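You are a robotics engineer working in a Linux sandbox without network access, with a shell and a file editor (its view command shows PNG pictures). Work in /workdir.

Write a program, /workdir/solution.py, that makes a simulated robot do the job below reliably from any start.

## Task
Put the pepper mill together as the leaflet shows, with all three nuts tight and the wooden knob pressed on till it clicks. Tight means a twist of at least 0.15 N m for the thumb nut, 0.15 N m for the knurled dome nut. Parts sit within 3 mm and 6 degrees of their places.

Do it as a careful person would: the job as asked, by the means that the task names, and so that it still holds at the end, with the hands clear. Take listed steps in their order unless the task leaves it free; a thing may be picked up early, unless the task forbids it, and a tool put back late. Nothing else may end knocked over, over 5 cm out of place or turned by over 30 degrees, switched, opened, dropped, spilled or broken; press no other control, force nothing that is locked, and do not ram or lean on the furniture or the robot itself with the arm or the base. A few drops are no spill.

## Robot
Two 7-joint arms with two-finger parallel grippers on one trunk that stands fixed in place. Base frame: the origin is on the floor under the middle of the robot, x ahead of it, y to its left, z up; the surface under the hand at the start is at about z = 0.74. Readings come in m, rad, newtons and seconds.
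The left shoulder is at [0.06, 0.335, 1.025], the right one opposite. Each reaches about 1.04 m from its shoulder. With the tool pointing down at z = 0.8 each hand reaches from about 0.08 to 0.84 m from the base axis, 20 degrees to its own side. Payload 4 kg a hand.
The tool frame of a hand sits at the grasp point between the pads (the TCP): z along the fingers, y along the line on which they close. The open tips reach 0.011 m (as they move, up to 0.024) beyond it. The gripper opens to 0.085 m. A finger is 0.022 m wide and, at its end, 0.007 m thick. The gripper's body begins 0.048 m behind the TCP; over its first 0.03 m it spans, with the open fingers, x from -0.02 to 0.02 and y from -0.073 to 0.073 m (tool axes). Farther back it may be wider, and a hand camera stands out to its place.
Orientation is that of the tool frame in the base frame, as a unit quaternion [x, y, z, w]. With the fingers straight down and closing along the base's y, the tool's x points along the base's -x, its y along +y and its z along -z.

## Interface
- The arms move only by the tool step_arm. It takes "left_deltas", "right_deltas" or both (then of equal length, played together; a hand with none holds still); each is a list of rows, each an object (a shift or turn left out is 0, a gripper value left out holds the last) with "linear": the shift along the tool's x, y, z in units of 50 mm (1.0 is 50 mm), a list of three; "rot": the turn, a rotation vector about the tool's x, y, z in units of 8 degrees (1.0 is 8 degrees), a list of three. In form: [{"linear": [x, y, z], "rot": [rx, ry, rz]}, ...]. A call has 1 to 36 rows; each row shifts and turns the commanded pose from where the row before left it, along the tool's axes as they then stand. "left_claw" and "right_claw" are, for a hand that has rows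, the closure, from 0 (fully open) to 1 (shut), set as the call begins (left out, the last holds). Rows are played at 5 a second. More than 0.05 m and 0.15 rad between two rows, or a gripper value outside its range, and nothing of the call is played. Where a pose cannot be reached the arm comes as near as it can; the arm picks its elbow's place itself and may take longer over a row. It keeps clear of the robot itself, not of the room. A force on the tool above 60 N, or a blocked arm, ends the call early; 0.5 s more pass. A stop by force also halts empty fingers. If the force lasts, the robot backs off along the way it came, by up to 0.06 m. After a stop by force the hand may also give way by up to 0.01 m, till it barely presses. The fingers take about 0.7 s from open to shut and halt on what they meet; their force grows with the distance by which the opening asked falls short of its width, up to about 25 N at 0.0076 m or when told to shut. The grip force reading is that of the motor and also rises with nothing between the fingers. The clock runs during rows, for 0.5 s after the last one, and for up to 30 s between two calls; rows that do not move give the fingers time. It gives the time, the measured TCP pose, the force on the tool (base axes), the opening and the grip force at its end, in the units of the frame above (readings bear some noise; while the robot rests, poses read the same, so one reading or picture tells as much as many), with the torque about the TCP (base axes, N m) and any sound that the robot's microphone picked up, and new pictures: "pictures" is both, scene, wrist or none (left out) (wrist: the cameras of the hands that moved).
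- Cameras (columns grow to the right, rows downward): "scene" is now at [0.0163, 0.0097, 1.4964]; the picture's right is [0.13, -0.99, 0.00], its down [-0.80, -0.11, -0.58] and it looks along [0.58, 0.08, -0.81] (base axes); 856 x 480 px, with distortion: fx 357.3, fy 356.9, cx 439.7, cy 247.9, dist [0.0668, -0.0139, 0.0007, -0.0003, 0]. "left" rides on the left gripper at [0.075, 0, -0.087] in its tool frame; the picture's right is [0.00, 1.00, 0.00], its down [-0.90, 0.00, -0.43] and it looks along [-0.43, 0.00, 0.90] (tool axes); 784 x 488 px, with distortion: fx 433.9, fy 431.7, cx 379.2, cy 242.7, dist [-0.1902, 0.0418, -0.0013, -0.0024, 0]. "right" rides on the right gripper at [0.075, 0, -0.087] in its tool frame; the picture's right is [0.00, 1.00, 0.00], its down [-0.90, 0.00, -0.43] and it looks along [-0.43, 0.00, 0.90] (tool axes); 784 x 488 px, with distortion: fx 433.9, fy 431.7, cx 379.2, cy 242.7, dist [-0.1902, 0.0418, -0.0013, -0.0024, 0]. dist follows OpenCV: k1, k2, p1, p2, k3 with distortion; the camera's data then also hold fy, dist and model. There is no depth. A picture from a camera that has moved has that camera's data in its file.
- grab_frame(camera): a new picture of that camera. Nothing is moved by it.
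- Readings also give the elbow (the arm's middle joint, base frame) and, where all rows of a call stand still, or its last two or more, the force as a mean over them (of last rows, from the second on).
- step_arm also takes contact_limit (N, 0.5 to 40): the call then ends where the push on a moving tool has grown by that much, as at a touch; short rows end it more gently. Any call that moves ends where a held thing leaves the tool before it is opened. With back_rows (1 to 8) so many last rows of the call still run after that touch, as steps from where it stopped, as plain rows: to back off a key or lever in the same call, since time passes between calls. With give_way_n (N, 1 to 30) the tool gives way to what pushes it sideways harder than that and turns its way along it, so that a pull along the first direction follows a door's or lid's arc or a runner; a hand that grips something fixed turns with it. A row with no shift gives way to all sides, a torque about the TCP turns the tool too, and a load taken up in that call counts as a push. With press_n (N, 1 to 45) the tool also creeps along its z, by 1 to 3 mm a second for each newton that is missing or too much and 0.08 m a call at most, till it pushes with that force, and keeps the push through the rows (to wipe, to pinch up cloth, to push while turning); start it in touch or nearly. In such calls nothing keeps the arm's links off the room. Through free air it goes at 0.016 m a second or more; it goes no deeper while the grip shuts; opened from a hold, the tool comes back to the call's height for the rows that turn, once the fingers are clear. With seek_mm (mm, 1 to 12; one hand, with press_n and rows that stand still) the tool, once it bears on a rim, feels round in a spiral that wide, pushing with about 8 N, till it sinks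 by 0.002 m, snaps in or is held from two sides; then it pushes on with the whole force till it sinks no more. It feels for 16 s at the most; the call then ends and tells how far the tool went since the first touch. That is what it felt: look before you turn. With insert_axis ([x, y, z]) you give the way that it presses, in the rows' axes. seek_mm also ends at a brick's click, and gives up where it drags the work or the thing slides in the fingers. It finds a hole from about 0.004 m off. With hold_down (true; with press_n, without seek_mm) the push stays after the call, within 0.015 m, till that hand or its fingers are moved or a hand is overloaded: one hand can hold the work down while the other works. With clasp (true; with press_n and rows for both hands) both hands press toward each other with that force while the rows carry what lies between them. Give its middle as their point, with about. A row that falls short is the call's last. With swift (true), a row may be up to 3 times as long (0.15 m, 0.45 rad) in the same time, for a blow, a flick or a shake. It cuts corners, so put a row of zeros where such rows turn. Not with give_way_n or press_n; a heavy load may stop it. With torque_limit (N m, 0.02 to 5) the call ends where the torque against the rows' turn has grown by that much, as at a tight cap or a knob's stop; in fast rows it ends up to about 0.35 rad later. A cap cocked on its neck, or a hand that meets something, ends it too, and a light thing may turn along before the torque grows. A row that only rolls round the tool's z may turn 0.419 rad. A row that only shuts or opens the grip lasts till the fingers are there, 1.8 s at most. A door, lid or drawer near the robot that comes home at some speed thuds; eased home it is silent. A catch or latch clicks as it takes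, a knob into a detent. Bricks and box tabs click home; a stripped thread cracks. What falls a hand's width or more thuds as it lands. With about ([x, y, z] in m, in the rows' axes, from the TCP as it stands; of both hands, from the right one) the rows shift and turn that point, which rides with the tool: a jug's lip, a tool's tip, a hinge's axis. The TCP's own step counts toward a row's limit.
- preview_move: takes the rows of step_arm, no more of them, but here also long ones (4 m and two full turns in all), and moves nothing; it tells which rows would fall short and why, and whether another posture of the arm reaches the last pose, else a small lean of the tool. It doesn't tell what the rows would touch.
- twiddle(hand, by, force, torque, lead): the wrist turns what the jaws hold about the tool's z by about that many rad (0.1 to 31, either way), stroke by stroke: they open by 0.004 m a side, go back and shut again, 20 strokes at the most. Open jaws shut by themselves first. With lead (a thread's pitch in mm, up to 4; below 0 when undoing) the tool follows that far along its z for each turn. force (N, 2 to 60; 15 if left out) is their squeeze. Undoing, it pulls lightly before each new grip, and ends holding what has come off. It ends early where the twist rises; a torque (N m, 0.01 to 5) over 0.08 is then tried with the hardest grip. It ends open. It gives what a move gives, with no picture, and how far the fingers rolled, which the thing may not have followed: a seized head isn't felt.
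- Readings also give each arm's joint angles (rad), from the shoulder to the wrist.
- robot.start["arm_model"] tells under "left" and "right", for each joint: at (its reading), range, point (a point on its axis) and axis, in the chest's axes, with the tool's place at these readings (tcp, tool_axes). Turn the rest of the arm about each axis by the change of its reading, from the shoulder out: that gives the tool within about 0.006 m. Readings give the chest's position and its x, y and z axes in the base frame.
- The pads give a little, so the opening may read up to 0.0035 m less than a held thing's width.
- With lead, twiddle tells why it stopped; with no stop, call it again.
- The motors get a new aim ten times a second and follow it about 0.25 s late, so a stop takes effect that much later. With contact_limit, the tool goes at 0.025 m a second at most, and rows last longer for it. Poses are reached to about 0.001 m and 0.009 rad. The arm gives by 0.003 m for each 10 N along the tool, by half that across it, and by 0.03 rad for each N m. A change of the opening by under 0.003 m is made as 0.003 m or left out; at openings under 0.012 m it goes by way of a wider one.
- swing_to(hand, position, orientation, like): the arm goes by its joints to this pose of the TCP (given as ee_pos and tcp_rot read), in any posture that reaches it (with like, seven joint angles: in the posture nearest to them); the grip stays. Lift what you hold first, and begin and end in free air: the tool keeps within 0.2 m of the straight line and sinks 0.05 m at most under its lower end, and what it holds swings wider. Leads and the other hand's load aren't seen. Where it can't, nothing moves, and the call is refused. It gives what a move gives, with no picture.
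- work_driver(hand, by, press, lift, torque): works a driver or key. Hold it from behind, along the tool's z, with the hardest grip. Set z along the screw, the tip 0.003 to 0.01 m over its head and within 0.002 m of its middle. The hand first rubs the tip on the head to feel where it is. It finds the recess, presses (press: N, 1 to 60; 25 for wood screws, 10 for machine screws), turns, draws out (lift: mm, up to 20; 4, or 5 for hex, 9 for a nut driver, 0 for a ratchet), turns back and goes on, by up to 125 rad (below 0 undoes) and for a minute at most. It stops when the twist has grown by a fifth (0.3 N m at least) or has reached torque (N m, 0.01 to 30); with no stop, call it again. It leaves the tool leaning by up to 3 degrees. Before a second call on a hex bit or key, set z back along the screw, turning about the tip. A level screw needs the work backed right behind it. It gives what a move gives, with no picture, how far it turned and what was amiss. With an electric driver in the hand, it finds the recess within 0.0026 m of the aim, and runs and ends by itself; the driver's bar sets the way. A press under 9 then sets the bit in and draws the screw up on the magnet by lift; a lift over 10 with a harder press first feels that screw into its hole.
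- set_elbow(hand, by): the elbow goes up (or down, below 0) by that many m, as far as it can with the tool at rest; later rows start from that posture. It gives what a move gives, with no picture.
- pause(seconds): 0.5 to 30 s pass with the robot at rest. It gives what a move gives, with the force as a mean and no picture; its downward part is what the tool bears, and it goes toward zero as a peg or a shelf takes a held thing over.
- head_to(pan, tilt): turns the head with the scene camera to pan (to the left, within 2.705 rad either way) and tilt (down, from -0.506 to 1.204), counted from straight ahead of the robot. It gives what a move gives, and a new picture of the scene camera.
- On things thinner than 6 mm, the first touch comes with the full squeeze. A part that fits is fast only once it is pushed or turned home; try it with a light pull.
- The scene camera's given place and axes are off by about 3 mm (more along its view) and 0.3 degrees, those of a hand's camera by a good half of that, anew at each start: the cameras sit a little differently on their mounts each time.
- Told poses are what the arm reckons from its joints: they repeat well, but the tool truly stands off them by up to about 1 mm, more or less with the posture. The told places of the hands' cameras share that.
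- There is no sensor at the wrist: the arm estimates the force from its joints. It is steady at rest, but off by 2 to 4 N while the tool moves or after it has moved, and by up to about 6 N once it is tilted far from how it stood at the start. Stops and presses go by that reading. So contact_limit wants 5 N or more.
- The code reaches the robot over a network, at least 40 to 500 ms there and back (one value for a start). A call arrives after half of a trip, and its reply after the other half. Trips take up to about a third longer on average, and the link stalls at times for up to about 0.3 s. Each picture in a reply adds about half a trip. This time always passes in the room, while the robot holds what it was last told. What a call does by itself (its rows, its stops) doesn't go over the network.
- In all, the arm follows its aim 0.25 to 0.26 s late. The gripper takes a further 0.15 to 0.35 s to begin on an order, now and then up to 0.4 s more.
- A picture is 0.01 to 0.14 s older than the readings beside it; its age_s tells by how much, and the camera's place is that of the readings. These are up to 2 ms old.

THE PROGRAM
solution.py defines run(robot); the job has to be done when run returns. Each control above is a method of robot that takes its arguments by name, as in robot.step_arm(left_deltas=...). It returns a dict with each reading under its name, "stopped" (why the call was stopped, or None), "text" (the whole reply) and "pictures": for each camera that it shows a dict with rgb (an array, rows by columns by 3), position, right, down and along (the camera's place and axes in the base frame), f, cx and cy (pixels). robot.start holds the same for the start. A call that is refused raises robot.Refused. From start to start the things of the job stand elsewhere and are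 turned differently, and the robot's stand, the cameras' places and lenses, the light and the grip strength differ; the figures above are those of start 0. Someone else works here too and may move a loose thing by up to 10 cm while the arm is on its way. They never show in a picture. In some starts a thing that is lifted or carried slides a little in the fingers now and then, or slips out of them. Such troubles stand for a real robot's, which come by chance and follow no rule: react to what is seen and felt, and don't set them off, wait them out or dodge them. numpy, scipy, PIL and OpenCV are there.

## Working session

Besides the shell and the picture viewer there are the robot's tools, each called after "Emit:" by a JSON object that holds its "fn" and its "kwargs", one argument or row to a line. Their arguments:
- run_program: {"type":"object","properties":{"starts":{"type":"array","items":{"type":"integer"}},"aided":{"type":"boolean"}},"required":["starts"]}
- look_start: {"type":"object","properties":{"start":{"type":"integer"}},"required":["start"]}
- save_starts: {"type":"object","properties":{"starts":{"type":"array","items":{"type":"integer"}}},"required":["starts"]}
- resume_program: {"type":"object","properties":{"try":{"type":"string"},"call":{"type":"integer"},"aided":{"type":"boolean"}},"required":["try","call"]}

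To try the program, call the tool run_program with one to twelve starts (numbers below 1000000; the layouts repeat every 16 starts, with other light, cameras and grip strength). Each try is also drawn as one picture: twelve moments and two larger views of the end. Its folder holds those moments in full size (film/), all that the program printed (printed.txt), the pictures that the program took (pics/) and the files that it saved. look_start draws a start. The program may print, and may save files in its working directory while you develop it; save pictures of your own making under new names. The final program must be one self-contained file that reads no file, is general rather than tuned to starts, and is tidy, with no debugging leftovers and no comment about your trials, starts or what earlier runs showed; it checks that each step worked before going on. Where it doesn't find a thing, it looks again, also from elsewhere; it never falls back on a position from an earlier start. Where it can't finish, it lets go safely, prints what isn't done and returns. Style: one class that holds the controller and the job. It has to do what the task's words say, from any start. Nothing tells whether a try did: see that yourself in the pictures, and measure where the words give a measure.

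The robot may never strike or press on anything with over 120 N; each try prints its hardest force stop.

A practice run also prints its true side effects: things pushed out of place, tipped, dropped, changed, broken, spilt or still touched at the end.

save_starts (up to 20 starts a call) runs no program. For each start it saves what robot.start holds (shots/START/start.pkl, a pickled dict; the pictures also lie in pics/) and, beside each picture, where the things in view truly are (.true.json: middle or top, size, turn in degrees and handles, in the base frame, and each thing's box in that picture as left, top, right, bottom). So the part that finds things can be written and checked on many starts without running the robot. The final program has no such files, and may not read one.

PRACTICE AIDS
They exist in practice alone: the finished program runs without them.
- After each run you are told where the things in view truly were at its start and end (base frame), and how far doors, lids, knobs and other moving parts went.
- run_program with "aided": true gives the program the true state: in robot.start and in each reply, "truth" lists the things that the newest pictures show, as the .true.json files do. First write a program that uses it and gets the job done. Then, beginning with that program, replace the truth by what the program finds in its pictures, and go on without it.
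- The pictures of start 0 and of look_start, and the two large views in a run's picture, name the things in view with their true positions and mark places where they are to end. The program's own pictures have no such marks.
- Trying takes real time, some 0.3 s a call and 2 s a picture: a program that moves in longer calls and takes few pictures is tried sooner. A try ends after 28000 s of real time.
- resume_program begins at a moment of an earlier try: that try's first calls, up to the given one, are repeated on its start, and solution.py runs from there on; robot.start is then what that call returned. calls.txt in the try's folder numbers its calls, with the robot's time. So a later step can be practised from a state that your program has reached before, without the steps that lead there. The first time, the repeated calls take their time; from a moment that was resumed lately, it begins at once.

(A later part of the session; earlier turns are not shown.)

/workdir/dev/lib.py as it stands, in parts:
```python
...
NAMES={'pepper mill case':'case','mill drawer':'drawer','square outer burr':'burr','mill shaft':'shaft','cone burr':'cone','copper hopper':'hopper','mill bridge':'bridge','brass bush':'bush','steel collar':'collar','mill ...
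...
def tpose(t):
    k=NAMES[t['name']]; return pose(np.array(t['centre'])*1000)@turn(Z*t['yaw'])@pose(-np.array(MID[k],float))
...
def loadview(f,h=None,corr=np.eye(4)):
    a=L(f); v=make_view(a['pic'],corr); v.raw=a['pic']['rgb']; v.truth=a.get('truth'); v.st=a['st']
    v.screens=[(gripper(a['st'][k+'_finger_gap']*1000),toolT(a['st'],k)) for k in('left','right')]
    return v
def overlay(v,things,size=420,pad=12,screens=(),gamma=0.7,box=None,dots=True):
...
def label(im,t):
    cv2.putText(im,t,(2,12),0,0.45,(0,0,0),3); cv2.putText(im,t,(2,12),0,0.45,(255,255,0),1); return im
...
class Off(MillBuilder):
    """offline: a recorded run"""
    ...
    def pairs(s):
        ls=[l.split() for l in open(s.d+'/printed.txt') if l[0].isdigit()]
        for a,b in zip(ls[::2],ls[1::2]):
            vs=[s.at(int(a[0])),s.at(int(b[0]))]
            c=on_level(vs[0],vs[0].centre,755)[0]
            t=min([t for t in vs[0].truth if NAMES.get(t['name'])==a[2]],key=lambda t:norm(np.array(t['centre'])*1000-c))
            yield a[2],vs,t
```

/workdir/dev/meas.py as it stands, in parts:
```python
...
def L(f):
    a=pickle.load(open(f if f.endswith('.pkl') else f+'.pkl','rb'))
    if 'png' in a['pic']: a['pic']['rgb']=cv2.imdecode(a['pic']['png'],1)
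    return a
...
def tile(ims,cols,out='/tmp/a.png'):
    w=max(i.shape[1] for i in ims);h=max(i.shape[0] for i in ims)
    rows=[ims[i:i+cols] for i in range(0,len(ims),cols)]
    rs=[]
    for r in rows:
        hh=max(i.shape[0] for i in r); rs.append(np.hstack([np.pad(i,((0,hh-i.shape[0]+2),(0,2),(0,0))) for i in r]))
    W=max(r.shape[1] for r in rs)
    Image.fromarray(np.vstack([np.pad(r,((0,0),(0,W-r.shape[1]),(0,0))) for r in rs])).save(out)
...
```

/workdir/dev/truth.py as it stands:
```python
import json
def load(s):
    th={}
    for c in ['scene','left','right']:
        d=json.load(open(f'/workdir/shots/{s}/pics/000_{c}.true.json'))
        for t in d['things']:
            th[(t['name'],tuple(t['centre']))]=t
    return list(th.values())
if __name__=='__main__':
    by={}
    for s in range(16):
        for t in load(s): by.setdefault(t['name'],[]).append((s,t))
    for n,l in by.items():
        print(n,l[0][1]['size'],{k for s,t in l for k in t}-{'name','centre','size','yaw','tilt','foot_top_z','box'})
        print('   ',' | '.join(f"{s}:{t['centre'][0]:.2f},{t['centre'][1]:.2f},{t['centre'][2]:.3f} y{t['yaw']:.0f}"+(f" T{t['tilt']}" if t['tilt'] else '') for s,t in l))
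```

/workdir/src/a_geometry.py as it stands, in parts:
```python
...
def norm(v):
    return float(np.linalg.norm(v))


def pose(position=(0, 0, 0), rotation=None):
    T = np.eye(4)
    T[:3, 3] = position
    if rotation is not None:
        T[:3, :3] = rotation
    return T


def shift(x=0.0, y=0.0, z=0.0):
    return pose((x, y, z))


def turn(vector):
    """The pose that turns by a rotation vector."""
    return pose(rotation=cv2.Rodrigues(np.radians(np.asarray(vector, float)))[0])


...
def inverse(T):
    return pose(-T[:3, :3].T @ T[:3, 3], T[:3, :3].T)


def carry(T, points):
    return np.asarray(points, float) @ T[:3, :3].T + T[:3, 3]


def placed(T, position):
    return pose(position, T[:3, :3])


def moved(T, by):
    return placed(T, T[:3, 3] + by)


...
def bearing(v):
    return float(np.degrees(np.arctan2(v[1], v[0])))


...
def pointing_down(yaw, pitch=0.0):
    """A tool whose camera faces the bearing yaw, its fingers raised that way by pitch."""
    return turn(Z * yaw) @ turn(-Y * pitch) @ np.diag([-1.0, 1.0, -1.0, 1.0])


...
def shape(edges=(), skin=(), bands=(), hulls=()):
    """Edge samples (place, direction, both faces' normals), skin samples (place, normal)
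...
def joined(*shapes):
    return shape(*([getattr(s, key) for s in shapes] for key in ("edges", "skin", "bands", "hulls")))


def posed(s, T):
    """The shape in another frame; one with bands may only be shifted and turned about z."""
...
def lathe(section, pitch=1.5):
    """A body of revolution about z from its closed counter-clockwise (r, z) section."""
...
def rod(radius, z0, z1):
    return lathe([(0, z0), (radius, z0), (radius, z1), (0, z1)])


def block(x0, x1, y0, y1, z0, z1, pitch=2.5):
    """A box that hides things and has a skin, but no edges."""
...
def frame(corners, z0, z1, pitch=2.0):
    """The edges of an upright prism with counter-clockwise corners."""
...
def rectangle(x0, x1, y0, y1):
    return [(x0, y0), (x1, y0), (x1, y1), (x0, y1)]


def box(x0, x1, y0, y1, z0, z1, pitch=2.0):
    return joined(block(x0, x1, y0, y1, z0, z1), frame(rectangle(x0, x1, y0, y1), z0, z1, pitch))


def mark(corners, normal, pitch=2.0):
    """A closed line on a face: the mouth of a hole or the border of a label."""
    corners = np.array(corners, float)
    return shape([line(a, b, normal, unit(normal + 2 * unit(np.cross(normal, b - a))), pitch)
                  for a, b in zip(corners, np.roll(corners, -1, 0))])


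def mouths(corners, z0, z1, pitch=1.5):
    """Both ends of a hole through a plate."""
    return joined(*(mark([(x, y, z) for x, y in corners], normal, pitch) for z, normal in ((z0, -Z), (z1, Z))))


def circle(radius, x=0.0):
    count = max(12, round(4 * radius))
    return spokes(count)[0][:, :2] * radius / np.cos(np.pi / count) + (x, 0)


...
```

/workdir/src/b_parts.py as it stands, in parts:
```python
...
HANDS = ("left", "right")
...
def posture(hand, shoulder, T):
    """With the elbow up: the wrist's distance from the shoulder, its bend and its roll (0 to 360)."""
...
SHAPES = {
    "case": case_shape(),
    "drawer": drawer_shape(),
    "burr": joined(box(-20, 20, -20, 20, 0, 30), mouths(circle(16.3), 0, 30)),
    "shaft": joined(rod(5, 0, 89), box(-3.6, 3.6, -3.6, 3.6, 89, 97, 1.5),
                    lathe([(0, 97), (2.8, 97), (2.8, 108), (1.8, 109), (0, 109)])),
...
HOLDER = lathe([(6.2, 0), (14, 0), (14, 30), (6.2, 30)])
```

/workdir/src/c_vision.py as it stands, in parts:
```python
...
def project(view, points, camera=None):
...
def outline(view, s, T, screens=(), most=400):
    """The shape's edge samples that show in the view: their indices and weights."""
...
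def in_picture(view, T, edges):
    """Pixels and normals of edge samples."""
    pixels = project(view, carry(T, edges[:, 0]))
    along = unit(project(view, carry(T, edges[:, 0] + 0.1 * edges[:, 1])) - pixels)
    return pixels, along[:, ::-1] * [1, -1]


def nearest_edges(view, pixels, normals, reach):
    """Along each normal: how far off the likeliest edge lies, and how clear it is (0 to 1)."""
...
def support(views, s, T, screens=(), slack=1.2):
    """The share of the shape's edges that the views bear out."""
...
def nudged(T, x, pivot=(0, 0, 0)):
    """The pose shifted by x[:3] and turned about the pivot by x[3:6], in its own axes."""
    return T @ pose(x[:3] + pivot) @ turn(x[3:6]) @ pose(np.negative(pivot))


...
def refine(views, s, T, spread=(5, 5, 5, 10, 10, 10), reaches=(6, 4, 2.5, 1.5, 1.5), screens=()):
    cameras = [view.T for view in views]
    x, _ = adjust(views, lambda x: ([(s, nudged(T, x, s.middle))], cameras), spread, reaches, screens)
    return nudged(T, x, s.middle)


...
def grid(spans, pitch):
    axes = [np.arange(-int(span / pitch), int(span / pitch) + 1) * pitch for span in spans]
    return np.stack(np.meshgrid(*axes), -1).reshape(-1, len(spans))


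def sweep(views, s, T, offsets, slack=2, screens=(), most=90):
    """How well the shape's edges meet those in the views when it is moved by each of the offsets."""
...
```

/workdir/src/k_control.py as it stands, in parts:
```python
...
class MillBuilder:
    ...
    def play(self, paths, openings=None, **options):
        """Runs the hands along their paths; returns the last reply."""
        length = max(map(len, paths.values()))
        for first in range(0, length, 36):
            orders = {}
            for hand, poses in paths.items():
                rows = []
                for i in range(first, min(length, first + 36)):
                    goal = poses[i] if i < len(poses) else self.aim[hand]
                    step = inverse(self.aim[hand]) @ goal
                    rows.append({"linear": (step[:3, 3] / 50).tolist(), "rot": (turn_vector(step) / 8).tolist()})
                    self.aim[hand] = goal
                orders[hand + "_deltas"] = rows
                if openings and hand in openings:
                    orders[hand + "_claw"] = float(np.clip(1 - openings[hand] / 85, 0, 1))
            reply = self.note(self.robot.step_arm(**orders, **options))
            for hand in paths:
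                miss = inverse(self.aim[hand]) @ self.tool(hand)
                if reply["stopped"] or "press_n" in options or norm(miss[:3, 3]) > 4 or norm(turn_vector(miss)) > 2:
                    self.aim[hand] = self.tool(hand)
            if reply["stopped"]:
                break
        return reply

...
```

View /workdir/runs/008_start0/film.png

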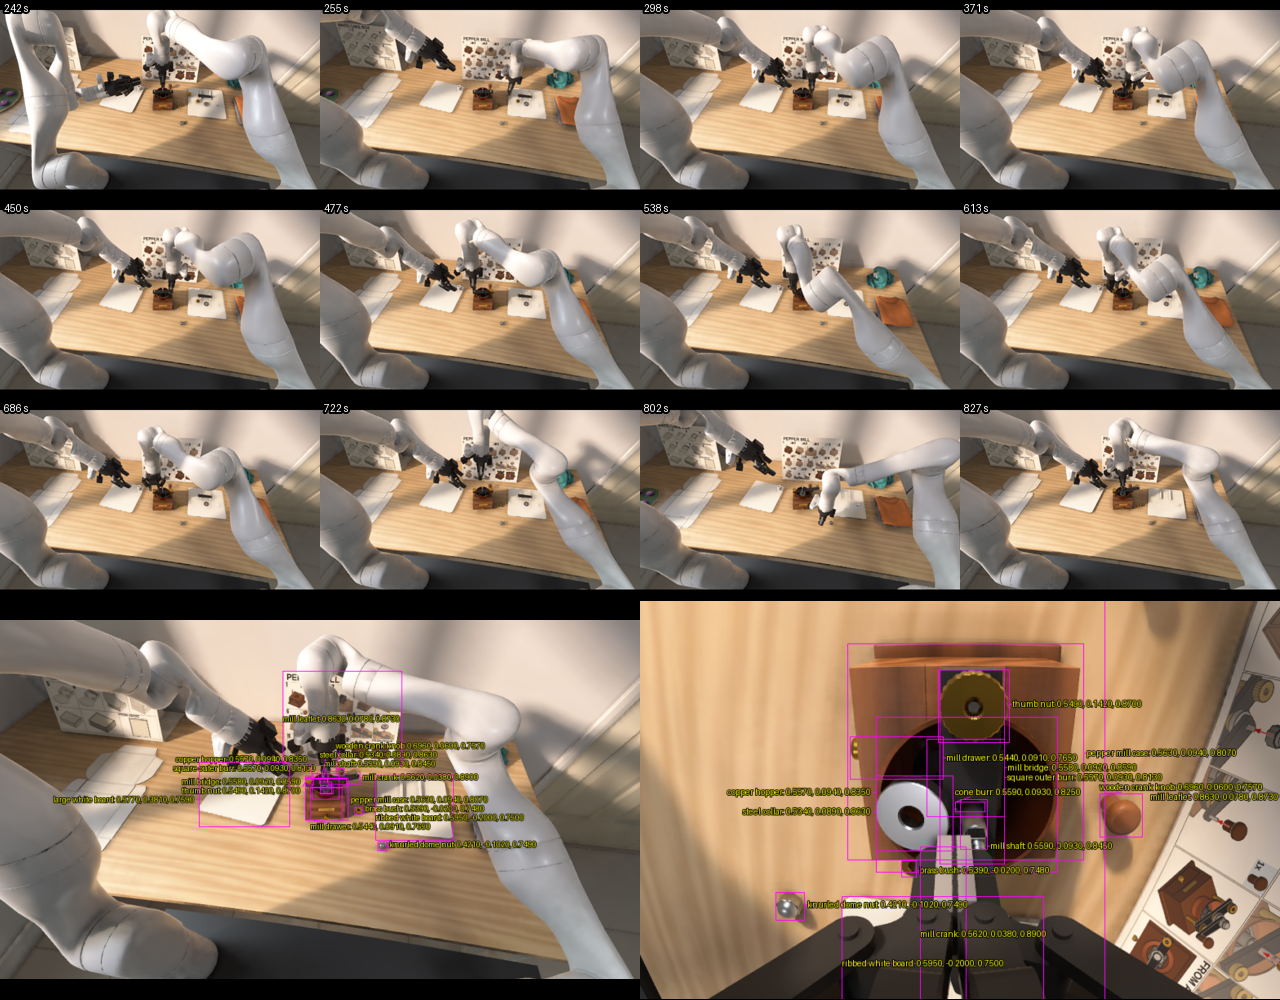

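```bash
cd /workdir/runs/008_start0; sed 's/stops so far: [0-9]*//; s/step_arm //;s/<main//; s/_deltas//g' log.txt | awk '($1>=72 && $1<=81)||($1>=137&&$1<=146)' | cut -c1-330; cd ../../dev; python3 - <<'E'
from lib import *
fs=[f for f in sorted(glob.glob('../runs/008_start0/v*.pkl')) if int(f[-8:-5]) in (73,75,79,138,140,144)]
for f in fs:
    a=L(f); print(f,[ (t['name'],t['centre']) for t in a['truth'] if 'dome' in t['name']])
tile([label(cv2.resize(L(f)['pic']['rgb'],None,fx=.7,fy=.7),f[-9:]) for f in fs],3)
E
```

```text
72 t=694.1 w=1115 pick<simple {'right': 9, 'right_claw': 0.0, 'left': 9} l:[489.8, 229.5, 1088.6] F[-0.6, 0.8, 0.3] g85.3/0.1 q67=[1.21, -1.499] r:[509.3, -20.1, 837.1] F[-0.8, -0.7, -0.6] g85.3/0.1 q67=[0.382, -1.114]  
73 t=694.1 w=1117 grab_frame pick<simple {'camera': 'right'} 
74 t=696.4 w=1120 pick<simple {'right': 4} r:[538.3, -20.5, 843.2] F[-4.6, -2.4, 1.8] g85.3/0.2 q67=[1.012, -0.656]  
75 t=696.4 w=1123 grab_frame pick<simple {'camera': 'right'} 
76 t=699.0 w=1130 pick<simple {'right': 1, 'right_claw': 0.548} r:[547.8, -0.2, 848.2] F[-1.5, -4.3, 6.7] g38.4/0.0 q67=[0.834, -0.597] STOP stopped in row 1 (right hand): the arm was blocked (hand on something outside); the commanded pose is now the measured one  stopped in row 1 (right hand): the arm was blocked (hand on somet
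77 t=700.5 w=1134 settle<pick<simple {'right': 2} r:[548.4, -2.1, 850.1] F[-2.2, -0.5, 0.7] g38.8/0.0 q67=[0.888, -0.621] STOP stopped in row 2 (right hand): the force on the tool passed its limit at 68 N (the readings are from after the stop); the commanded pose is now the measured one , the hardest at 68 N stopped in row 2 (ri
78 t=702.0 w=1138 pick<simple {'right': 6, 'contact_limit': 8} r:[548.2, -3.0, 849.6] F[-2.7, -1.0, 1.3] g42.8/0.4 q67=[0.897, -0.628] STOP stopped in row 3 (right hand): the force on the tool changed by as much as was asked; the commanded pose now lies on the row's line, as far along as the tool got , the hardest at 68 N stoppe
79 t=702.0 w=1141 grab_frame pick<simple {'camera': 'right'} 
80 t=704.3 w=1145 set_fingers<pick<simple {'right': 1, 'right_claw': 1.0} r:[548.4, -3.3, 848.6] F[-2.9, 0.1, 0.0] g0.0/17.9 q67=[0.918, -0.634]  , the hardest at 68 N
81 t=705.9 w=1147 pick<simple {'right': 3} r:[549.3, -2.7, 894.5] F[-2.6, -1.1, -1.0] g0.0/17.7 q67=[1.028, -0.632]  , the hardest at 68 N
137 t=797.0 w=1324 pick<dome {'right': 10, 'right_claw': 0.0, 'left': 10} l:[487.2, 228.0, 1087.9] F[-0.2, 0.9, 1.5] g85.3/0.0 q67=[1.155, -1.557] r:[400.9, -76.5, 839.2] F[-1.8, -1.1, -0.4] g84.8/0.2 q67=[0.812, -0.436]  , the hardest at 68 N
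138 t=797.0 w=1326 grab_frame pick<dome {'camera': 'right'} 
139 t=799.3 w=1329 pick<dome {'right': 4} r:[409.5, -47.4, 836.5] F[-2.8, -1.5, 0.3] g84.8/0.1 q67=[1.267, -0.297]  , the hardest at 68 N
140 t=799.3 w=1330 grab_frame pick<dome {'camera': 'right'} 
141 t=801.7 w=1333 pick<dome {'right': 1, 'right_claw': 0.518} r:[407.8, -47.2, 795.2] F[-2.1, 1.1, -0.8] g40.7/0.1 q67=[1.192, -0.33]  , the hardest at 68 N
142 t=802.7 w=1335 settle<pick<dome {'right': 1} r:[409.3, -45.7, 794.5] F[-1.8, -0.3, -0.5] g40.7/0.0 q67=[1.18, -0.342]  , the hardest at 68 N
143 t=804.8 w=1338 pick<dome {'right': 6, 'contact_limit': 8} r:[409.2, -45.3, 766.4] F[-2.7, -1.2, -0.9] g40.7/0.0 q67=[1.141, -0.375]  , the hardest at 68 N
144 t=804.8 w=1340 grab_frame pick<dome {'camera': 'right'} 
145 t=807.0 w=1342 set_fingers<pick<dome {'right': 1, 'right_claw': 1.0} r:[409.5, -45.8, 765.7] F[-2.6, -0.9, -0.8] g0.0/14.8 q67=[1.14, -0.375]  , the hardest at 68 N
146 t=808.6 w=1344 pick<dome {'right': 3} r:[409.3, -45.1, 810.9] F[-1.2, -0.5, -0.1] g0.0/14.8 q67=[1.21, -0.328]  , the hardest at 68 N
../runs/008_start0/v073r.pkl [('knurled dome nut', [0.41, -0.046, 0.749])]
../runs/008_start0/v075r.pkl [('knurled dome nut', [0.41, -0.046, 0.749])]
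../runs/008_start0/v079r.pkl [('knurled dome nut', [0.41, -0.046, 0.749])]
../runs/008_start0/v138r.pkl [('knurled dome nut', [0.41, -0.046, 0.749])]
../runs/008_start0/v140r.pkl [('knurled dome nut', [0.41, -0.046, 0.749])]
../runs/008_start0/v144r.pkl [('knurled dome nut', [0.421, -0.102, 0.749])]
```

View /tmp/a.png

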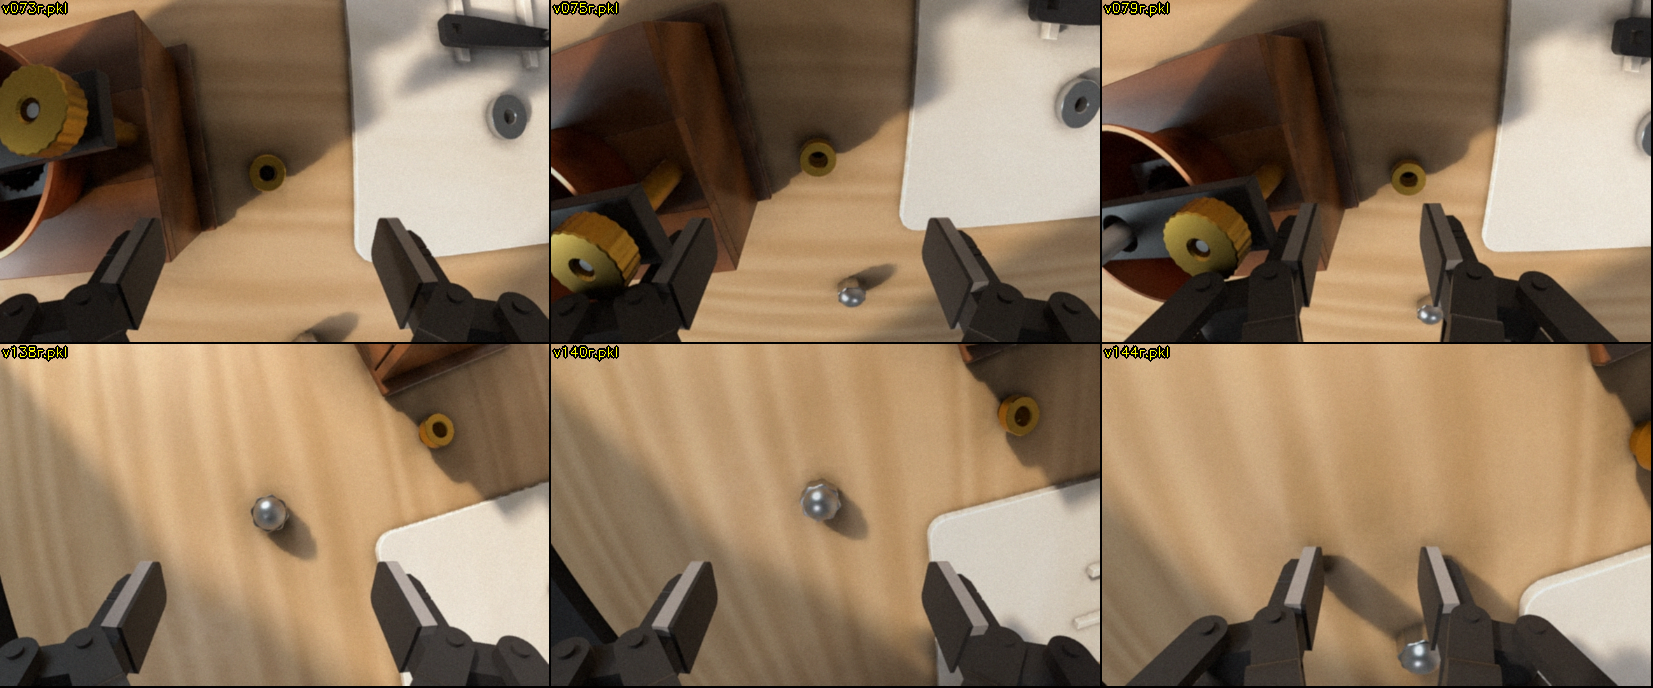

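```bash
cd /workdir/dev; python3 - <<'E'
from lib import *
import truth
for s in range(16):
    st=pickle.load(open(f'../shots/{s}/start.pkl','rb')); th=truth.load(s)
    C=tpose([t for t in th if 'case' in t['name']][0]); out=f"{s:2d} case {C[:2,3]} {bearing(C[:3,0]):.0f} "
    for h in HANDS:
        sh=np.array(st['chest position'])*1000+np.array(st['arm_model'][h]['point'][1])*1000
        out+=f" | {h[0]} "+' '.join(f"{posture(h,sh,placed(pointing_down(180),carry(C,p)))[0]:.0f}" for p in((-51,0,156),(0,0,180),(51,0,156),(78,0,205)))
    lf=[t for t in th if t['name']=='mill leaflet']
    print(out,sh, [(t['centre'],t['yaw'],t['size']) for t in lf], len([t for t in th if t['name'] in NAMES]))
print({t['name'] for s in range(16) for t in truth.load(s)}-set(NAMES))
E
python3 truth.py | sed -n '4p;6p;10p;12p;14p;16p;22p;24p;26p'
```

```text
 0 case [551.05  92.3 ] -82  | l 551 585 606 638 | r 704 682 650 653 [  60.3 -335.4 1024.8] [] 14
 1 case [552.43 -29.03] -66  | l 595 644 680 718 | r 618 617 606 621 [  55.7 -333.4 1024.9] [] 14
 2 case [571.02  24.56] -85  | l 597 632 655 686 | r 678 660 630 635 [  56.7 -334.3 1024.8] [] 14
 3 case [530.11  23.04] -102  | l 576 600 612 639 | r 658 627 584 584 [  56.2 -333.8 1024.8] [] 14
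 4 case [566.    65.91] -89  | l 579 608 626 656 | r 703 679 644 646 [  57.4 -334.7 1024.7] [] 14
 5 case [582.08  21.13] -80  | l 605 643 669 702 | r 681 666 641 649 [  56.7 -334.4 1024.7] [] 14
 6 case [584.01 -67.26] -87  | l 652 690 716 748 | r 640 626 600 609 [  56.2 -333.8 1024.8] [] 14
 7 case [578.81  14.28] -57  | l 592 643 681 719 | r 656 660 655 672 [  56.2 -333.5 1024.7] [] 14
 8 case [666.  61.] -90  | l 671 696 711 738 | r 776 754 722 724 [  57.1 -334.6 1024.8] [] 14
 9 case [573.    22.17] -92  | l 605 635 653 683 | r 678 654 619 622 [  63.6 -333.9 1024.7] [] 14
10 case [577. 116.] -90  | l 573 597 610 639 | r 744 717 679 678 [  59.1 -335.2 1024.9] [] 14
11 case [609.15 -39.79] -104  | l 672 694 706 731 | r 681 654 615 616 [  62.3 -334.9 1024.7] [] 14
12 case [525.  36.] -90  | l 556 588 608 640 | r 655 630 594 597 [  58.  -334.9 1024.6] [] 14
13 case [536.15 -32.79] -104  | l 611 636 650 677 | r 630 602 560 562 [  57.1 -334.4 1024.8] [] 14
14 case [513.06 110.22] -81  | l 513 547 568 602 | r 691 668 634 636 [  59.9 -335.6 1025. ] [] 14
15 case [578.01  67.26] -93  | l 592 618 632 660 | r 715 689 651 651 [  57.5 -334.7 1024.6] [] 14
{'ribbed white board', 'large white board', 'folded orange t-shirt'}
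    0:0.49,0.43,0.765 y15 | 1:0.48,0.34,0.765 y-20 | 2:0.52,0.46,0.763 y-169 T6 | 3:0.53,0.38,0.765 y-167 | 4:0.47,0.46,0.765 y68 | 5:0.52,0.42,0.764 y-20 T7 | 6:0.52,0.38,0.763 y-171 T7 | 7:0.45,0.41,0.763 y55 T4 | 8:0.63,0.37,0.765 y-87 | 9:0.65,0.45,0.765 y-99 T8 | 10:0.49,0.42,0.765 y114 T5 | 11:0.50,0.31,0.764 y-18 T6 | 12:0.35,0.31,0.757 y-171 | 13:0.45,0.36,0.765 y119 | 14:0.57,0.53,0.764 y-2 T6 | 15:0.53,0.47,0.765 y87
    0:0.48,0.29,0.763 y20 | 1:0.51,0.12,0.762 y54 T17 | 2:0.46,0.15,0.755 y-147 | 3:0.57,0.22,0.763 y-48 | 4:0.45,0.33,0.761 y-167 T19 | 5:0.45,0.23,0.755 y-41 | 6:0.53,0.15,0.763 y-89 | 7:0.46,0.27,0.760 y-160 T14 | 8:0.77,0.49,0.755 y83 | 9:0.50,0.31,0.760 y-12 T16 | 10:0.68,0.35,0.763 y60 | 11:0.85,0.25,0.755 y44 | 12:0.45,0.31,0.763 y89 | 13:0.62,0.44,0.763 y-105 | 14:0.57,0.29,0.763 y-160 | 15:0.55,0.33,0.763 y57
    0:0.70,0.46,0.769 y162 | 1:0.33,0.12,0.761 y-122 | 2:0.64,0.32,0.769 y-61 | 3:0.65,0.16,0.761 y89 | 4:0.61,0.53,0.769 y161 | 5:0.51,0.30,0.765 y-69 T21 | 6:0.66,0.29,0.769 y92 | 7:0.69,0.21,0.764 y118 T21 | 8:0.60,0.26,0.769 y130 | 9:0.50,0.17,0.761 y-28 | 10:0.67,0.26,0.765 y51 T21 | 11:0.64,0.19,0.769 y-85 | 12:0.47,0.21,0.764 y-15 T20 | 13:0.60,0.23,0.769 y-137 | 14:0.41,0.32,0.761 y-158 | 15:0.71,0.21,0.761 y-111
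    0:0.65,0.38,0.768 y-99 | 1:0.72,0.34,0.766 y169 T12 | 2:0.86,0.29,0.760 y-5 | 3:0.64,0.45,0.768 y2 | 4:0.79,0.42,0.760 y35 | 5:0.70,0.45,0.768 y169 | 6:0.81,0.29,0.760 y91 | 7:0.68,0.39,0.768 y-151 | 8:0.77,0.40,0.768 y-140 | 9:0.71,0.34,0.768 y-93 | 10:0.80,0.43,0.760 y113 | 11:0.66,0.33,0.768 y-129 | 12:0.70,0.32,0.766 y126 T11 | 13:0.38,0.19,0.760 y-127 | 14:0.77,0.45,0.760 y88 | 15:0.89,0.38,0.760 y143
    0:0.69,-0.20,0.760 y-90 | 1:0.69,-0.35,0.760 y-90 | 2:0.69,-0.30,0.760 y-90 | 3:0.69,-0.30,0.760 y-90 | 4:0.69,-0.20,0.760 y-90 | 5:0.74,-0.25,0.760 y-90 | 6:0.74,-0.35,0.760 y-90 | 7:0.69,-0.25,0.760 y-90 | 8:0.79,-0.25,0.760 y-90 | 9:0.73,-0.31,0.760 y-93 | 10:0.74,-0.20,0.760 y-90 | 11:0.74,-0.35,0.760 y-90 | 12:0.69,-0.30,0.760 y-90 | 13:0.69,-0.30,0.760 y-90 | 14:0.67,-0.20,0.760 y-87 | 15:0.74,-0.25,0.760 y-90
    0:0.54,-0.02,0.748 y118 | 1:0.64,-0.17,0.748 y-133 | 2:0.64,-0.21,0.756 y123 | 3:0.64,-0.13,0.748 y-147 | 4:0.74,-0.22,0.748 y19 | 5:0.58,-0.28,0.756 y88 | 6:0.74,-0.19,0.748 y163 | 7:0.61,-0.33,0.756 y46 | 8:0.55,-0.27,0.748 y168 | 9:0.56,-0.30,0.756 y127 | 10:0.67,-0.27,0.756 y-26 | 11:0.51,-0.16,0.748 y-161 | 12:0.66,-0.07,0.748 y33 | 13:0.38,-0.42,0.748 y-23 | 14:0.56,-0.08,0.750 y-7 T66 | 15:0.61,-0.19,0.756 y54
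    0:0.65,-0.09,0.755 y-44 | 0:0.59,-0.14,0.755 y100 | 1:0.40,-0.20,0.747 y-70 | 1:0.54,-0.26,0.755 y33 | 2:0.53,-0.41,0.755 y-146 | 2:0.36,-0.26,0.747 y-21 | 3:0.46,-0.12,0.747 y85 | 3:0.50,-0.37,0.755 y142 | 4:0.41,0.19,0.747 y170 | 4:0.62,-0.29,0.755 y172 | 5:0.41,-0.03,0.747 y140 | 5:0.72,-0.00,0.747 y127 | 6:0.81,-0.32,0.747 y-6 | 6:0.63,-0.27,0.755 y162 | 7:0.51,-0.32,0.755 y16 | 7:0.36,-0.26,0.747 y25 | 8:0.62,-0.32,0.755 y-15 | 8:0.76,-0.09,0.747 y150 | 9:0.71,-0.07,0.747 y61 | 9:0.62,-0.10,0.747 y131 | 10:0.81,-0.15,0.747 y-151 | 10:0.69,-0.03,0.747 y139 | 11:0.42,0.01,0.747 y162 | 11:0.42,-0.08,0.747 y86 | 12:0.53,-0.35,0.755 y36 | 12:0.64,-0.43,0.751 y-6 T50 | 13:0.48,-0.36,0.755 y-53 | 13:0.48,-0.21,0.755 y-145 | 14:0.64,0.18,0.747 y-29 | 14:0.53,-0.33,0.755 y146 | 15:0.58,-0.07,0.747 y108 | 15:0.71,-0.16,0.755 y-73
    0:0.41,-0.05,0.749 y-45 | 1:0.75,-0.38,0.749 y103 | 2:0.61,-0.42,0.757 y90 | 3:0.59,-0.11,0.749 y-156 | 4:0.50,-0.30,0.757 y-125 | 5:0.65,-0.10,0.749 y180 | 6:0.52,-0.17,0.749 y-137 | 7:0.54,-0.37,0.757 y21 | 8:0.45,-0.23,0.749 y144 | 9:0.55,-0.43,0.754 y-97 T24 | 10:0.66,-0.10,0.757 y13 | 11:0.58,-0.33,0.757 y166 | 12:0.67,-0.17,0.755 y60 T35 | 13:0.76,-0.32,0.749 y41 | 14:0.50,-0.04,0.749 y-17 | 15:0.64,-0.38,0.754 y-155 T28
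    0:0.70,0.06,0.757 y-33 | 1:0.48,-0.41,0.765 y-130 | 2:0.57,-0.22,0.765 y100 | 3:0.35,-0.10,0.757 y151 | 4:0.69,-0.31,0.765 y178 | 5:0.60,-0.10,0.757 y75 | 6:0.50,-0.23,0.757 y-48 | 7:0.41,-0.03,0.757 y22 | 8:0.48,-0.37,0.757 y33 | 9:0.74,-0.41,0.765 y92 | 10:0.50,-0.00,0.757 y-11 | 11:0.54,-0.21,0.752 y31 T76 | 12:0.46,-0.37,0.752 y-119 T76 | 13:0.56,-0.38,0.765 y25 | 14:0.47,-0.25,0.765 y-116 | 15:0.80,-0.25,0.757 y172
```

```bash
cd /workdir/dev; cat > crops.py <<'E'
from lib import *
def crop(v,p,half=30,size=330,gamma=0.6,up=True):
    c=project(v,np.array(p,float)); k=size/2/(half*v.focal[0]/norm(np.array(p)-v.T[:3,3]))
    u=project(v,np.array(p,float)+Z*3)-c; sg=-1 if u[1]>0 else 1
    M=np.array([[sg*k,0,size/2-sg*k*c[0]],[0,sg*k,size/2-sg*k*c[1]]])
    return cv2.warpAffine((255*(v.raw/255.)**gamma).astype(np.uint8),M,(size,size),flags=cv2.INTER_CUBIC)
if __name__=='__main__':
    ims=[]
    def V(d,n): return loadview(glob.glob(f'../runs/{d}/v{n:03d}?.pkl')[0])
    C=pose((551,91,740))@turn(Z*-82)
    for d,n,p,h in [('006_start0',90,(0,0,190),32),('006_start0',90,(0,0,140),25),('006_start0',66,(0,0,110),35),('006_start0',42,(0,0,100),40),('006_start0',41,(0,0,60),35),('006_start0',65,(0,0,75),35),
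                    ('006_start0',114,(0,0,190),50),('006_start0',124,(0,0,100),60),('006_start0',28,(0,-60,30),60),('006_start0',29,(0,-60,30),45),
                    ('007_start0',15,(51,0,150),25),('008_start0',44,(-51,0,150),25),('008_start0',71,(-51,0,125),25),('008_start0',108,(0,0,170),25),('008_start0',128,(20,0,170),50)]:
        try: ims.append(label(crop(V(d,n),carry(C,p),h),f'{d[:3]} {n}'))
        except Exception as e: print(d,n,e)
    tile(ims,5)
E
python3 crops.py
```

```text
(no output)
```

View /tmp/a.png

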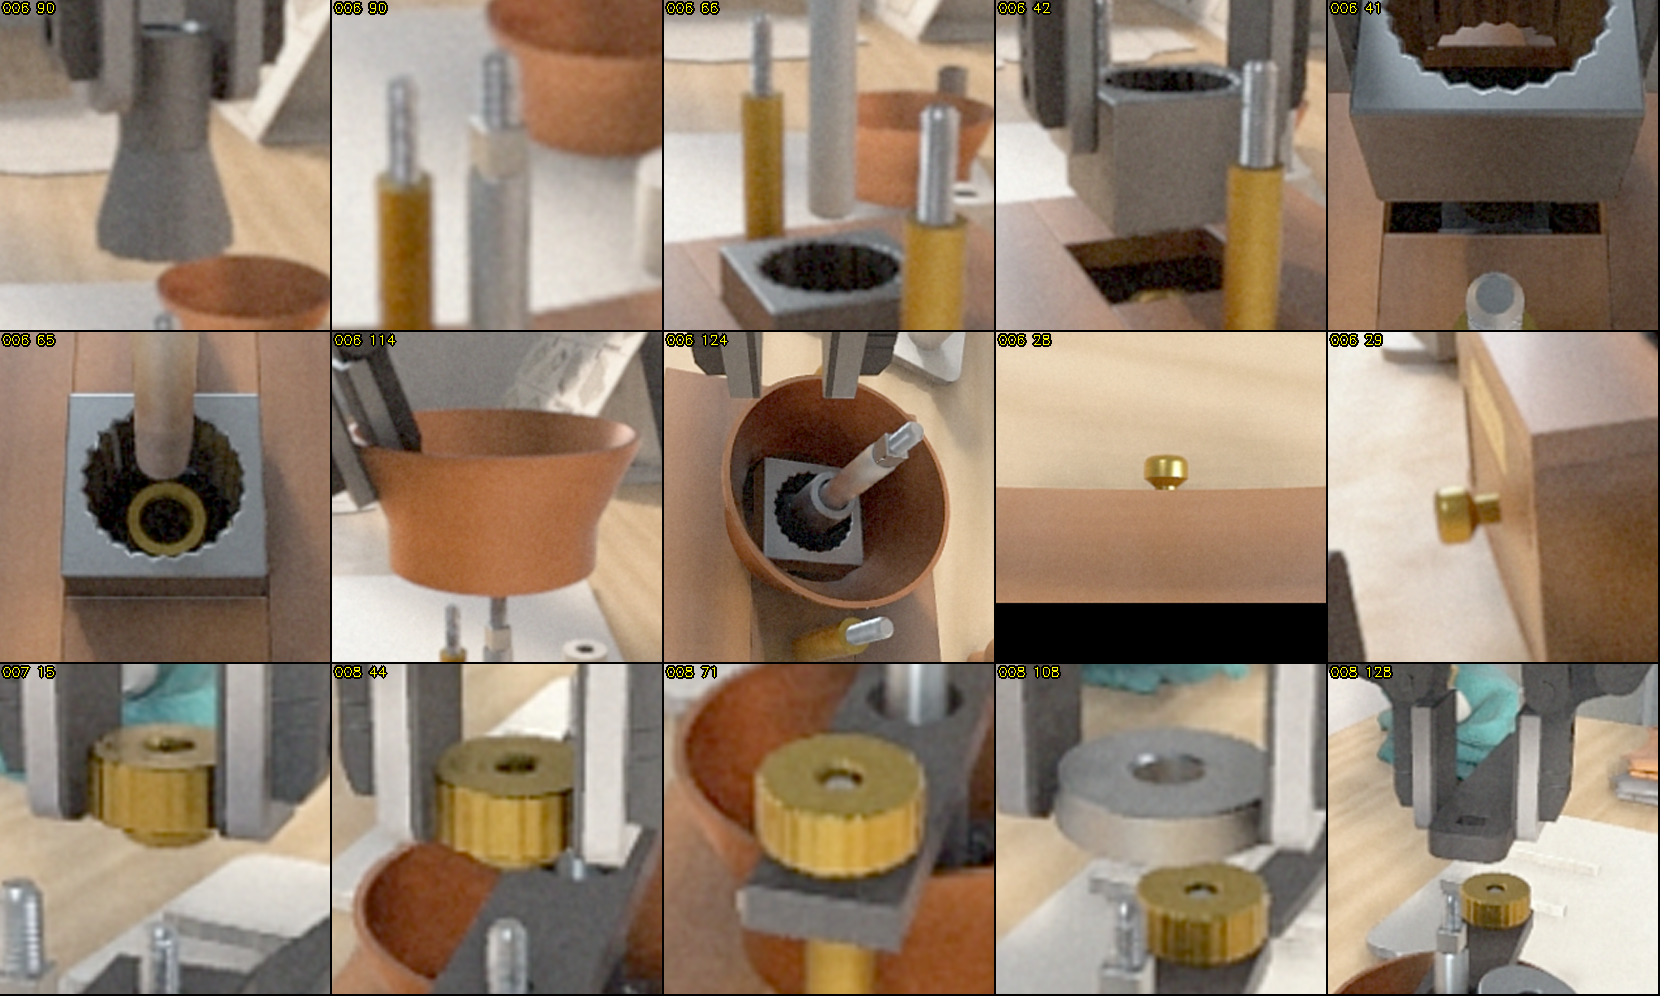

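```bash
cd /workdir/dev; cat > sets.py <<'E'
from lib import *
sets={}
def slim(v): 
    w=SimpleNamespace(**vars(v)); w.responses={}; return w
# (file, camera T, part T, screens kinds)
for d in sorted(glob.glob('../runs/005_*')):
    o=Off(d)
    for k,vs,t in o.pairs():
        if t['tilt']: continue
        s=SHAPES[k]; T=tpose(t); scr=[(HOLDER,T)] if k=='shaft' else []
        for v in vs:
            if k=='shaft' and v is vs[0]: continue
            off=grid((4,4,0),0.5); T1=moved(T,off[sweep([v],s,T,off,1,scr).argmax()])
            sets.setdefault(k,[]).append((f"{d}/v{v.n:03d}{v.camera[0]}.pkl",v.T,T1,[('holder',T1)] if scr else []))
for d,ns in(('006_start0',(16,42,66,90,114,139)),('007_start0',(15,)),('008_start0',(13,44,108,128))):
    for n in ns:
        g=pickle.load(open(f'../runs/{d}/g{n:03d}.pkl','rb'))
        for i,m in enumerate((n-1,n)):
            f=glob.glob(f'../runs/{d}/v{m:03d}?.pkl')[0]
            for j,(k,T) in enumerate(g['th']):
                if j==1 or (n<100 and d<'007' and k in('case','shaft','burr')) or (d>'007' and n<50 and k in('nut','bridge','hopper','shaft')):
                    sets.setdefault(k,[]).append((f,g['cams'][i],T,g['th'][:j]+g['th'][j+1:]))
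pickle.dump(sets,open('/tmp/sets.pkl','wb')); print({k:len(v) for k,v in sets.items()})
E
python3 sets.py
cat > tune.py <<'E'
from lib import *
from functools import lru_cache
sets=pickle.load(open('/tmp/sets.pkl','rb')); SH={**SHAPES,'holder':HOLDER}
def case(hx,yf,yb,deck,bx,bb,bh,pk,ox,o0,o1,px,p0,p1,PX,pr,sh,tr,top):
    body=[block(-hx,-pk,-yf,yb,bh,deck),block(pk,hx,-yf,yb,bh,deck),block(-pk,pk,-yf,-pk,bh,deck),block(-pk,pk,pk,yb,bh,deck),frame(rectangle(-hx,hx,-yf,yb),bh,deck,3.0),box(-bx,bx,-yf,bb,0,bh,3.0)]
    marks=[mark([(x,y,deck) for x,y in rectangle(-pk,pk,-pk,pk)],Z),mark([(x,-yf,z) for x,z in rectangle(-ox,ox,o0,o1)],-Y,3.0),mark([(x,-yf,z) for x,z in rectangle(-px,px,p0,p1)],-Y)]
    post=lathe([(0,deck),(pr,deck),(pr,sh),(tr,sh),(tr,top-1),(tr-1,top),(0,top)])
    return joined(*body,*marks,*(posed(post,shift(s*PX)) for s in(-1,1)))
def drawer(w,wi,L,Li,h,fw,ft,fh,f0,kr,k0,k1,kz):
    walls=[block(-w,-wi,ft,L,0,h),block(wi,w,ft,L,0,h),block(-w,w,Li,L,0,h),block(-w,w,ft,L,0,3),box(-fw,fw,0,ft,f0,fh,3.0),block(-6,6,-18,-8,11,23)]
    rims=[frame(rectangle(-w,w,ft,L),0,h,3.0),mark([(x,y,h) for x,y in rectangle(-wi,wi,ft-1,Li)],Z,3.0)]
    return joined(*walls,*rims,posed(shape([rod(kr,k0,k1).edges]),shift(z=kz)@turn(X*90)))
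def crank(x0,w0,x1,w1,xe,h,q,ax,pr,ph):
    o=[(-x0,-w0+3.5),(-x0+1.2,-w0+1.2),(-x0+4,-w0),(x1,-w0),(xe-6,-w1),(xe-2,-w1+2),(xe,-2),(xe,2),(xe-2,w1-2),(xe-6,w1),(x1,w0),(-x0+4,w0),(-x0+1.2,w0-1.2),(-x0,w0-3.5)]
    return joined(frame(o,0,h),block(-10,30,-10,10,0,h),block(30,84,-7.2,7.2,0,h),mouths(rectangle(-q,q,-q,q),0,h),posed(rod(pr,h,ph),shift(ax)))
M={'case':(case,[60,60,60,74.6,70,70,6.2,20.6,52,7,42,25.6,47,61.6,51,5.5,114.6,2.8,135]),
 'drawer':(drawer,[49,45.5,107,103.5,31,51,6.6,34,0.1,7.5,8.1,18,17]),
 'crank':(crank,[11,11,8,7.2,86,8,4,78,3,26]),
 'burr':(lambda a,h,r:joined(box(-a,a,-a,a,0,h),mouths(circle(r),0,h)),[20,30,16.3]),
 'shaft':(lambda r,z1,q,z2,t,h:joined(rod(r,0,z1),box(-q,q,-q,q,z1,z2,1.5),lathe([(0,z2),(t,z2),(t,h-1),(t-1,h),(0,h)])),[5,89,3.6,97,2.8,109]),
 'cone':(lambda b,r0,z0,r1,z1,h:lathe([(b,0),(r0,0),(r0,z0),(r1,z1),(r1,h),(b,h)]),[5.5,13.4,3.1,9,20,42]),
 'hopper':(lambda r0,z1,r2,h,w,w0:lathe([(r0-w0,0),(r0,0),(r0,z1),(r2,h),(r2-w,h),(r0-w0,z1)],2.5),[31.5,13,42,40,2,2]),
 'bridge':(lambda l,w,h,c,e,x:joined(box(-l,l,-w,w,0,h),mouths(circle(c),0,h),*(mouths(circle(e,s*x),0,h) for s in(-1,1))),[63.1,12,8,7.5,3.8,51]),
 'nut':(lambda b,r0,z0,r,h:lathe([(b,0),(r0,0),(r0,z0),(r,z0),(r,h),(b,h)]),[3.3,8,4,12.2,14]),
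 'bush':(lambda b,r0,z0,r,h:lathe([(b,0),(r0,0),(r0,z0),(r,z0),(r,h),(b,h)]),[5.5,7,7.6,11.2,17]),
 'collar':(lambda b,r,h:lathe([(b,0),(r,0),(r,h),(b,h)]),[5.5,16.7,8]),
 'dome':(lambda r,z,r1,h:lathe([(3,0),(r,0),(r,z),(r1,z),(r1*.88,z+(h-z)*.47),(r1*.55,z+(h-z)*.85),(0,h),(0,z),(3,z)]),[12,12,10,19]),
 'knob':(lambda r0,z0,r1,z1,r2,z2,r3,z3,r4,z4,h:lathe([(3,0),(r0,0),(r0,z0),(r1,z1),(r2,z2),(r3,z3),(r4,z4),(5,h),(0,h),(0,18),(3,18)]),[9,18,13,20,15,24,14.4,28,11,32,34])}
ims=[]
for k in sys.argv[1:]:
    f,p=M[k]; p=np.array(p,float); mk=lru_cache(64)(lambda t:f(*t)); vs=[];Ts=[]
    for file,cam,T,scr in sets[k]:
        v=loadview(file); v.T=cam; v.screens+=[(SH[a],b) for a,b in scr]; vs.append(v); Ts.append(T)
    big=k in('case','drawer','crank','bridge','burr','shaft')
    for it,reach in enumerate((3,2.5,2,1.5,1.5)):
        s=mk(tuple(p)); H=np.eye(len(p))/1.5**2; g=(np.array(M[k][1])-p)/1.5**2; sup=[]
        for i,v in enumerate(vs):
            spread=np.array([3,3,1.0,.4,.4,3 if big else .01])
            T=refine([v],s,Ts[i],spread,(reach+1,reach,reach)); sup.append(support([v],s,T))
            if it==4: ims.append(label(overlay(v,[(s,T)],420 if k in('case','drawer') else 200),f'{sup[-1]:.2f}'))
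            idx,w=outline(v,s,T)
            if len(idx)<15: continue
            px,n=in_picture(v,T,s.edges[idx]); o,c=nearest_edges(v,px,n,reach); w=w*c/(1+(o/(0.5*reach))**2)**2*0.3
            J=[]
            for e in np.eye(len(p)):
                for h in(0.01,-0.01):
                    s2=mk(tuple(p+h*e))
                    if len(s2.edges)==len(s.edges): break
                J.append(((project(v,carry(T,s2.edges[idx,0]))-px)*n).sum(1)/h if len(s2.edges)==len(s.edges) else 0*o)
            for e in np.eye(6): J.append(((project(v,carry(nudged(T,e*.01,s.middle),s.edges[idx,0]))-px)*n).sum(1)*100)
            J=np.array(J).T; A=J.T@(J*w[:,None]); b=J.T@(w*o); m=len(p)
            x0=np.r_[(inverse(Ts[i])@T)[:3,3],0,0,0]
            D=A[m:,m:]+np.diag(1/spread**2); K=A[:m,m:]@np.linalg.inv(D); H+=A[:m,:m]-K@A[m:,:m]; g+=b[:m]-K@(b[m:]-x0/spread**2)
        p=p+np.linalg.solve(H,g)
    print(k,'sup %.2f'%np.mean(sup),' '.join(f"{a}={b:.2f}±{e:.2f}" for a,b,e in zip(f.__code__.co_varnames,p,np.sqrt(np.diag(np.linalg.inv(H))))),flush=True)
tile(ims,4 if sys.argv[1] in('case','drawer') else 10,'/tmp/t_'+sys.argv[1]+'.png')
E
(OMP_NUM_THREADS=1 python3 tune.py case drawer & OMP_NUM_THREADS=1 python3 tune.py cone nut bush collar dome knob; OMP_NUM_THREADS=1 python3 tune.py burr shaft hopper bridge crank; wait)
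```

```text
{'hopper': 14, 'cone': 8, 'shaft': 14, 'burr': 12, 'dome': 4, 'collar': 10, 'crank': 10, 'bridge': 16, 'bush': 6, 'nut': 22, 'case': 16, 'drawer': 4, 'knob': 4}
cone sup 0.72 b=5.37±0.10 r0=13.41±0.12 z0=2.99±0.99 r1=8.77±0.07 z1=19.88±0.96 h=41.84±0.34
nut sup 0.73 b=3.44±0.08 r0=8.27±0.77 z0=3.44±0.48 r=12.19±0.05 h=12.69±0.42
bush sup 0.76 b=5.44±0.10 r0=7.53±0.42 z0=8.19±0.70 r=11.48±0.08 h=15.97±0.63
collar sup 0.61 b=5.45±0.07 r=16.96±0.07 h=7.23±0.26
dome sup 0.48 r=11.87±0.14 z=12.12±0.83 r1=10.36±0.16 h=19.53±1.10
knob sup 0.83 r0=9.52±0.46 z0=18.00±1.50 r1=13.00±1.50 z1=20.00±1.50 r2=15.08±0.14 z2=23.74±0.93 r3=14.72±0.13 z3=29.02±0.85 r4=11.00±1.50 z4=32.00±1.50 h=34.00±1.50
case sup 0.75 hx=59.75±0.11 yf=59.92±0.14 yb=59.91±0.14 deck=74.41±0.27 bx=69.67±0.18 bb=70.29±0.39 bh=4.95±0.47 pk=20.47±0.09 ox=51.47±0.52 o0=6.00±1.25 o1=43.60±0.79 px=25.70±1.28 p0=45.83±1.08 p1=61.29±0.75 PX=49.99±0.11 pr=5.39±0.05 sh=114.62±0.33 tr=2.99±0.06 top=134.25±0.36
drawer sup 0.68 w=48.90±0.20 wi=45.36±0.20 L=105.87±0.42 Li=102.03±0.42 h=30.69±0.32 fw=50.31±0.29 ft=6.20±0.16 fh=33.96±0.45 f0=0.57±0.66 kr=7.49±0.34 k0=7.68±0.30 k1=17.73±0.38 kz=16.71±1.01
burr sup 0.71 a=19.66±0.07 h=29.86±0.24 r=15.93±0.08
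shaft sup 0.65 r=4.93±0.06 z1=89.44±0.52 q=3.49±0.08 z2=97.23±0.51 t=3.04±0.08 h=108.40±0.50
hopper sup 0.72 r0=31.44±0.14 z1=12.47±0.55 r2=42.44±0.08 h=39.96±0.19 w=2.06±0.06 w0=2.50±0.17
bridge sup 0.71 l=62.93±0.17 w=11.93±0.04 h=7.68±0.24 c=8.18±0.12 e=3.47±0.12 x=50.14±0.21
crank sup 0.71 x0=10.97±0.26 w0=11.00±0.08 x1=9.18±1.34 w1=7.37±0.11 xe=85.90±0.38 h=7.59±0.40 q=3.95±0.16 ax=77.87±0.43 pr=3.03±0.15 ph=26.19±1.17
```

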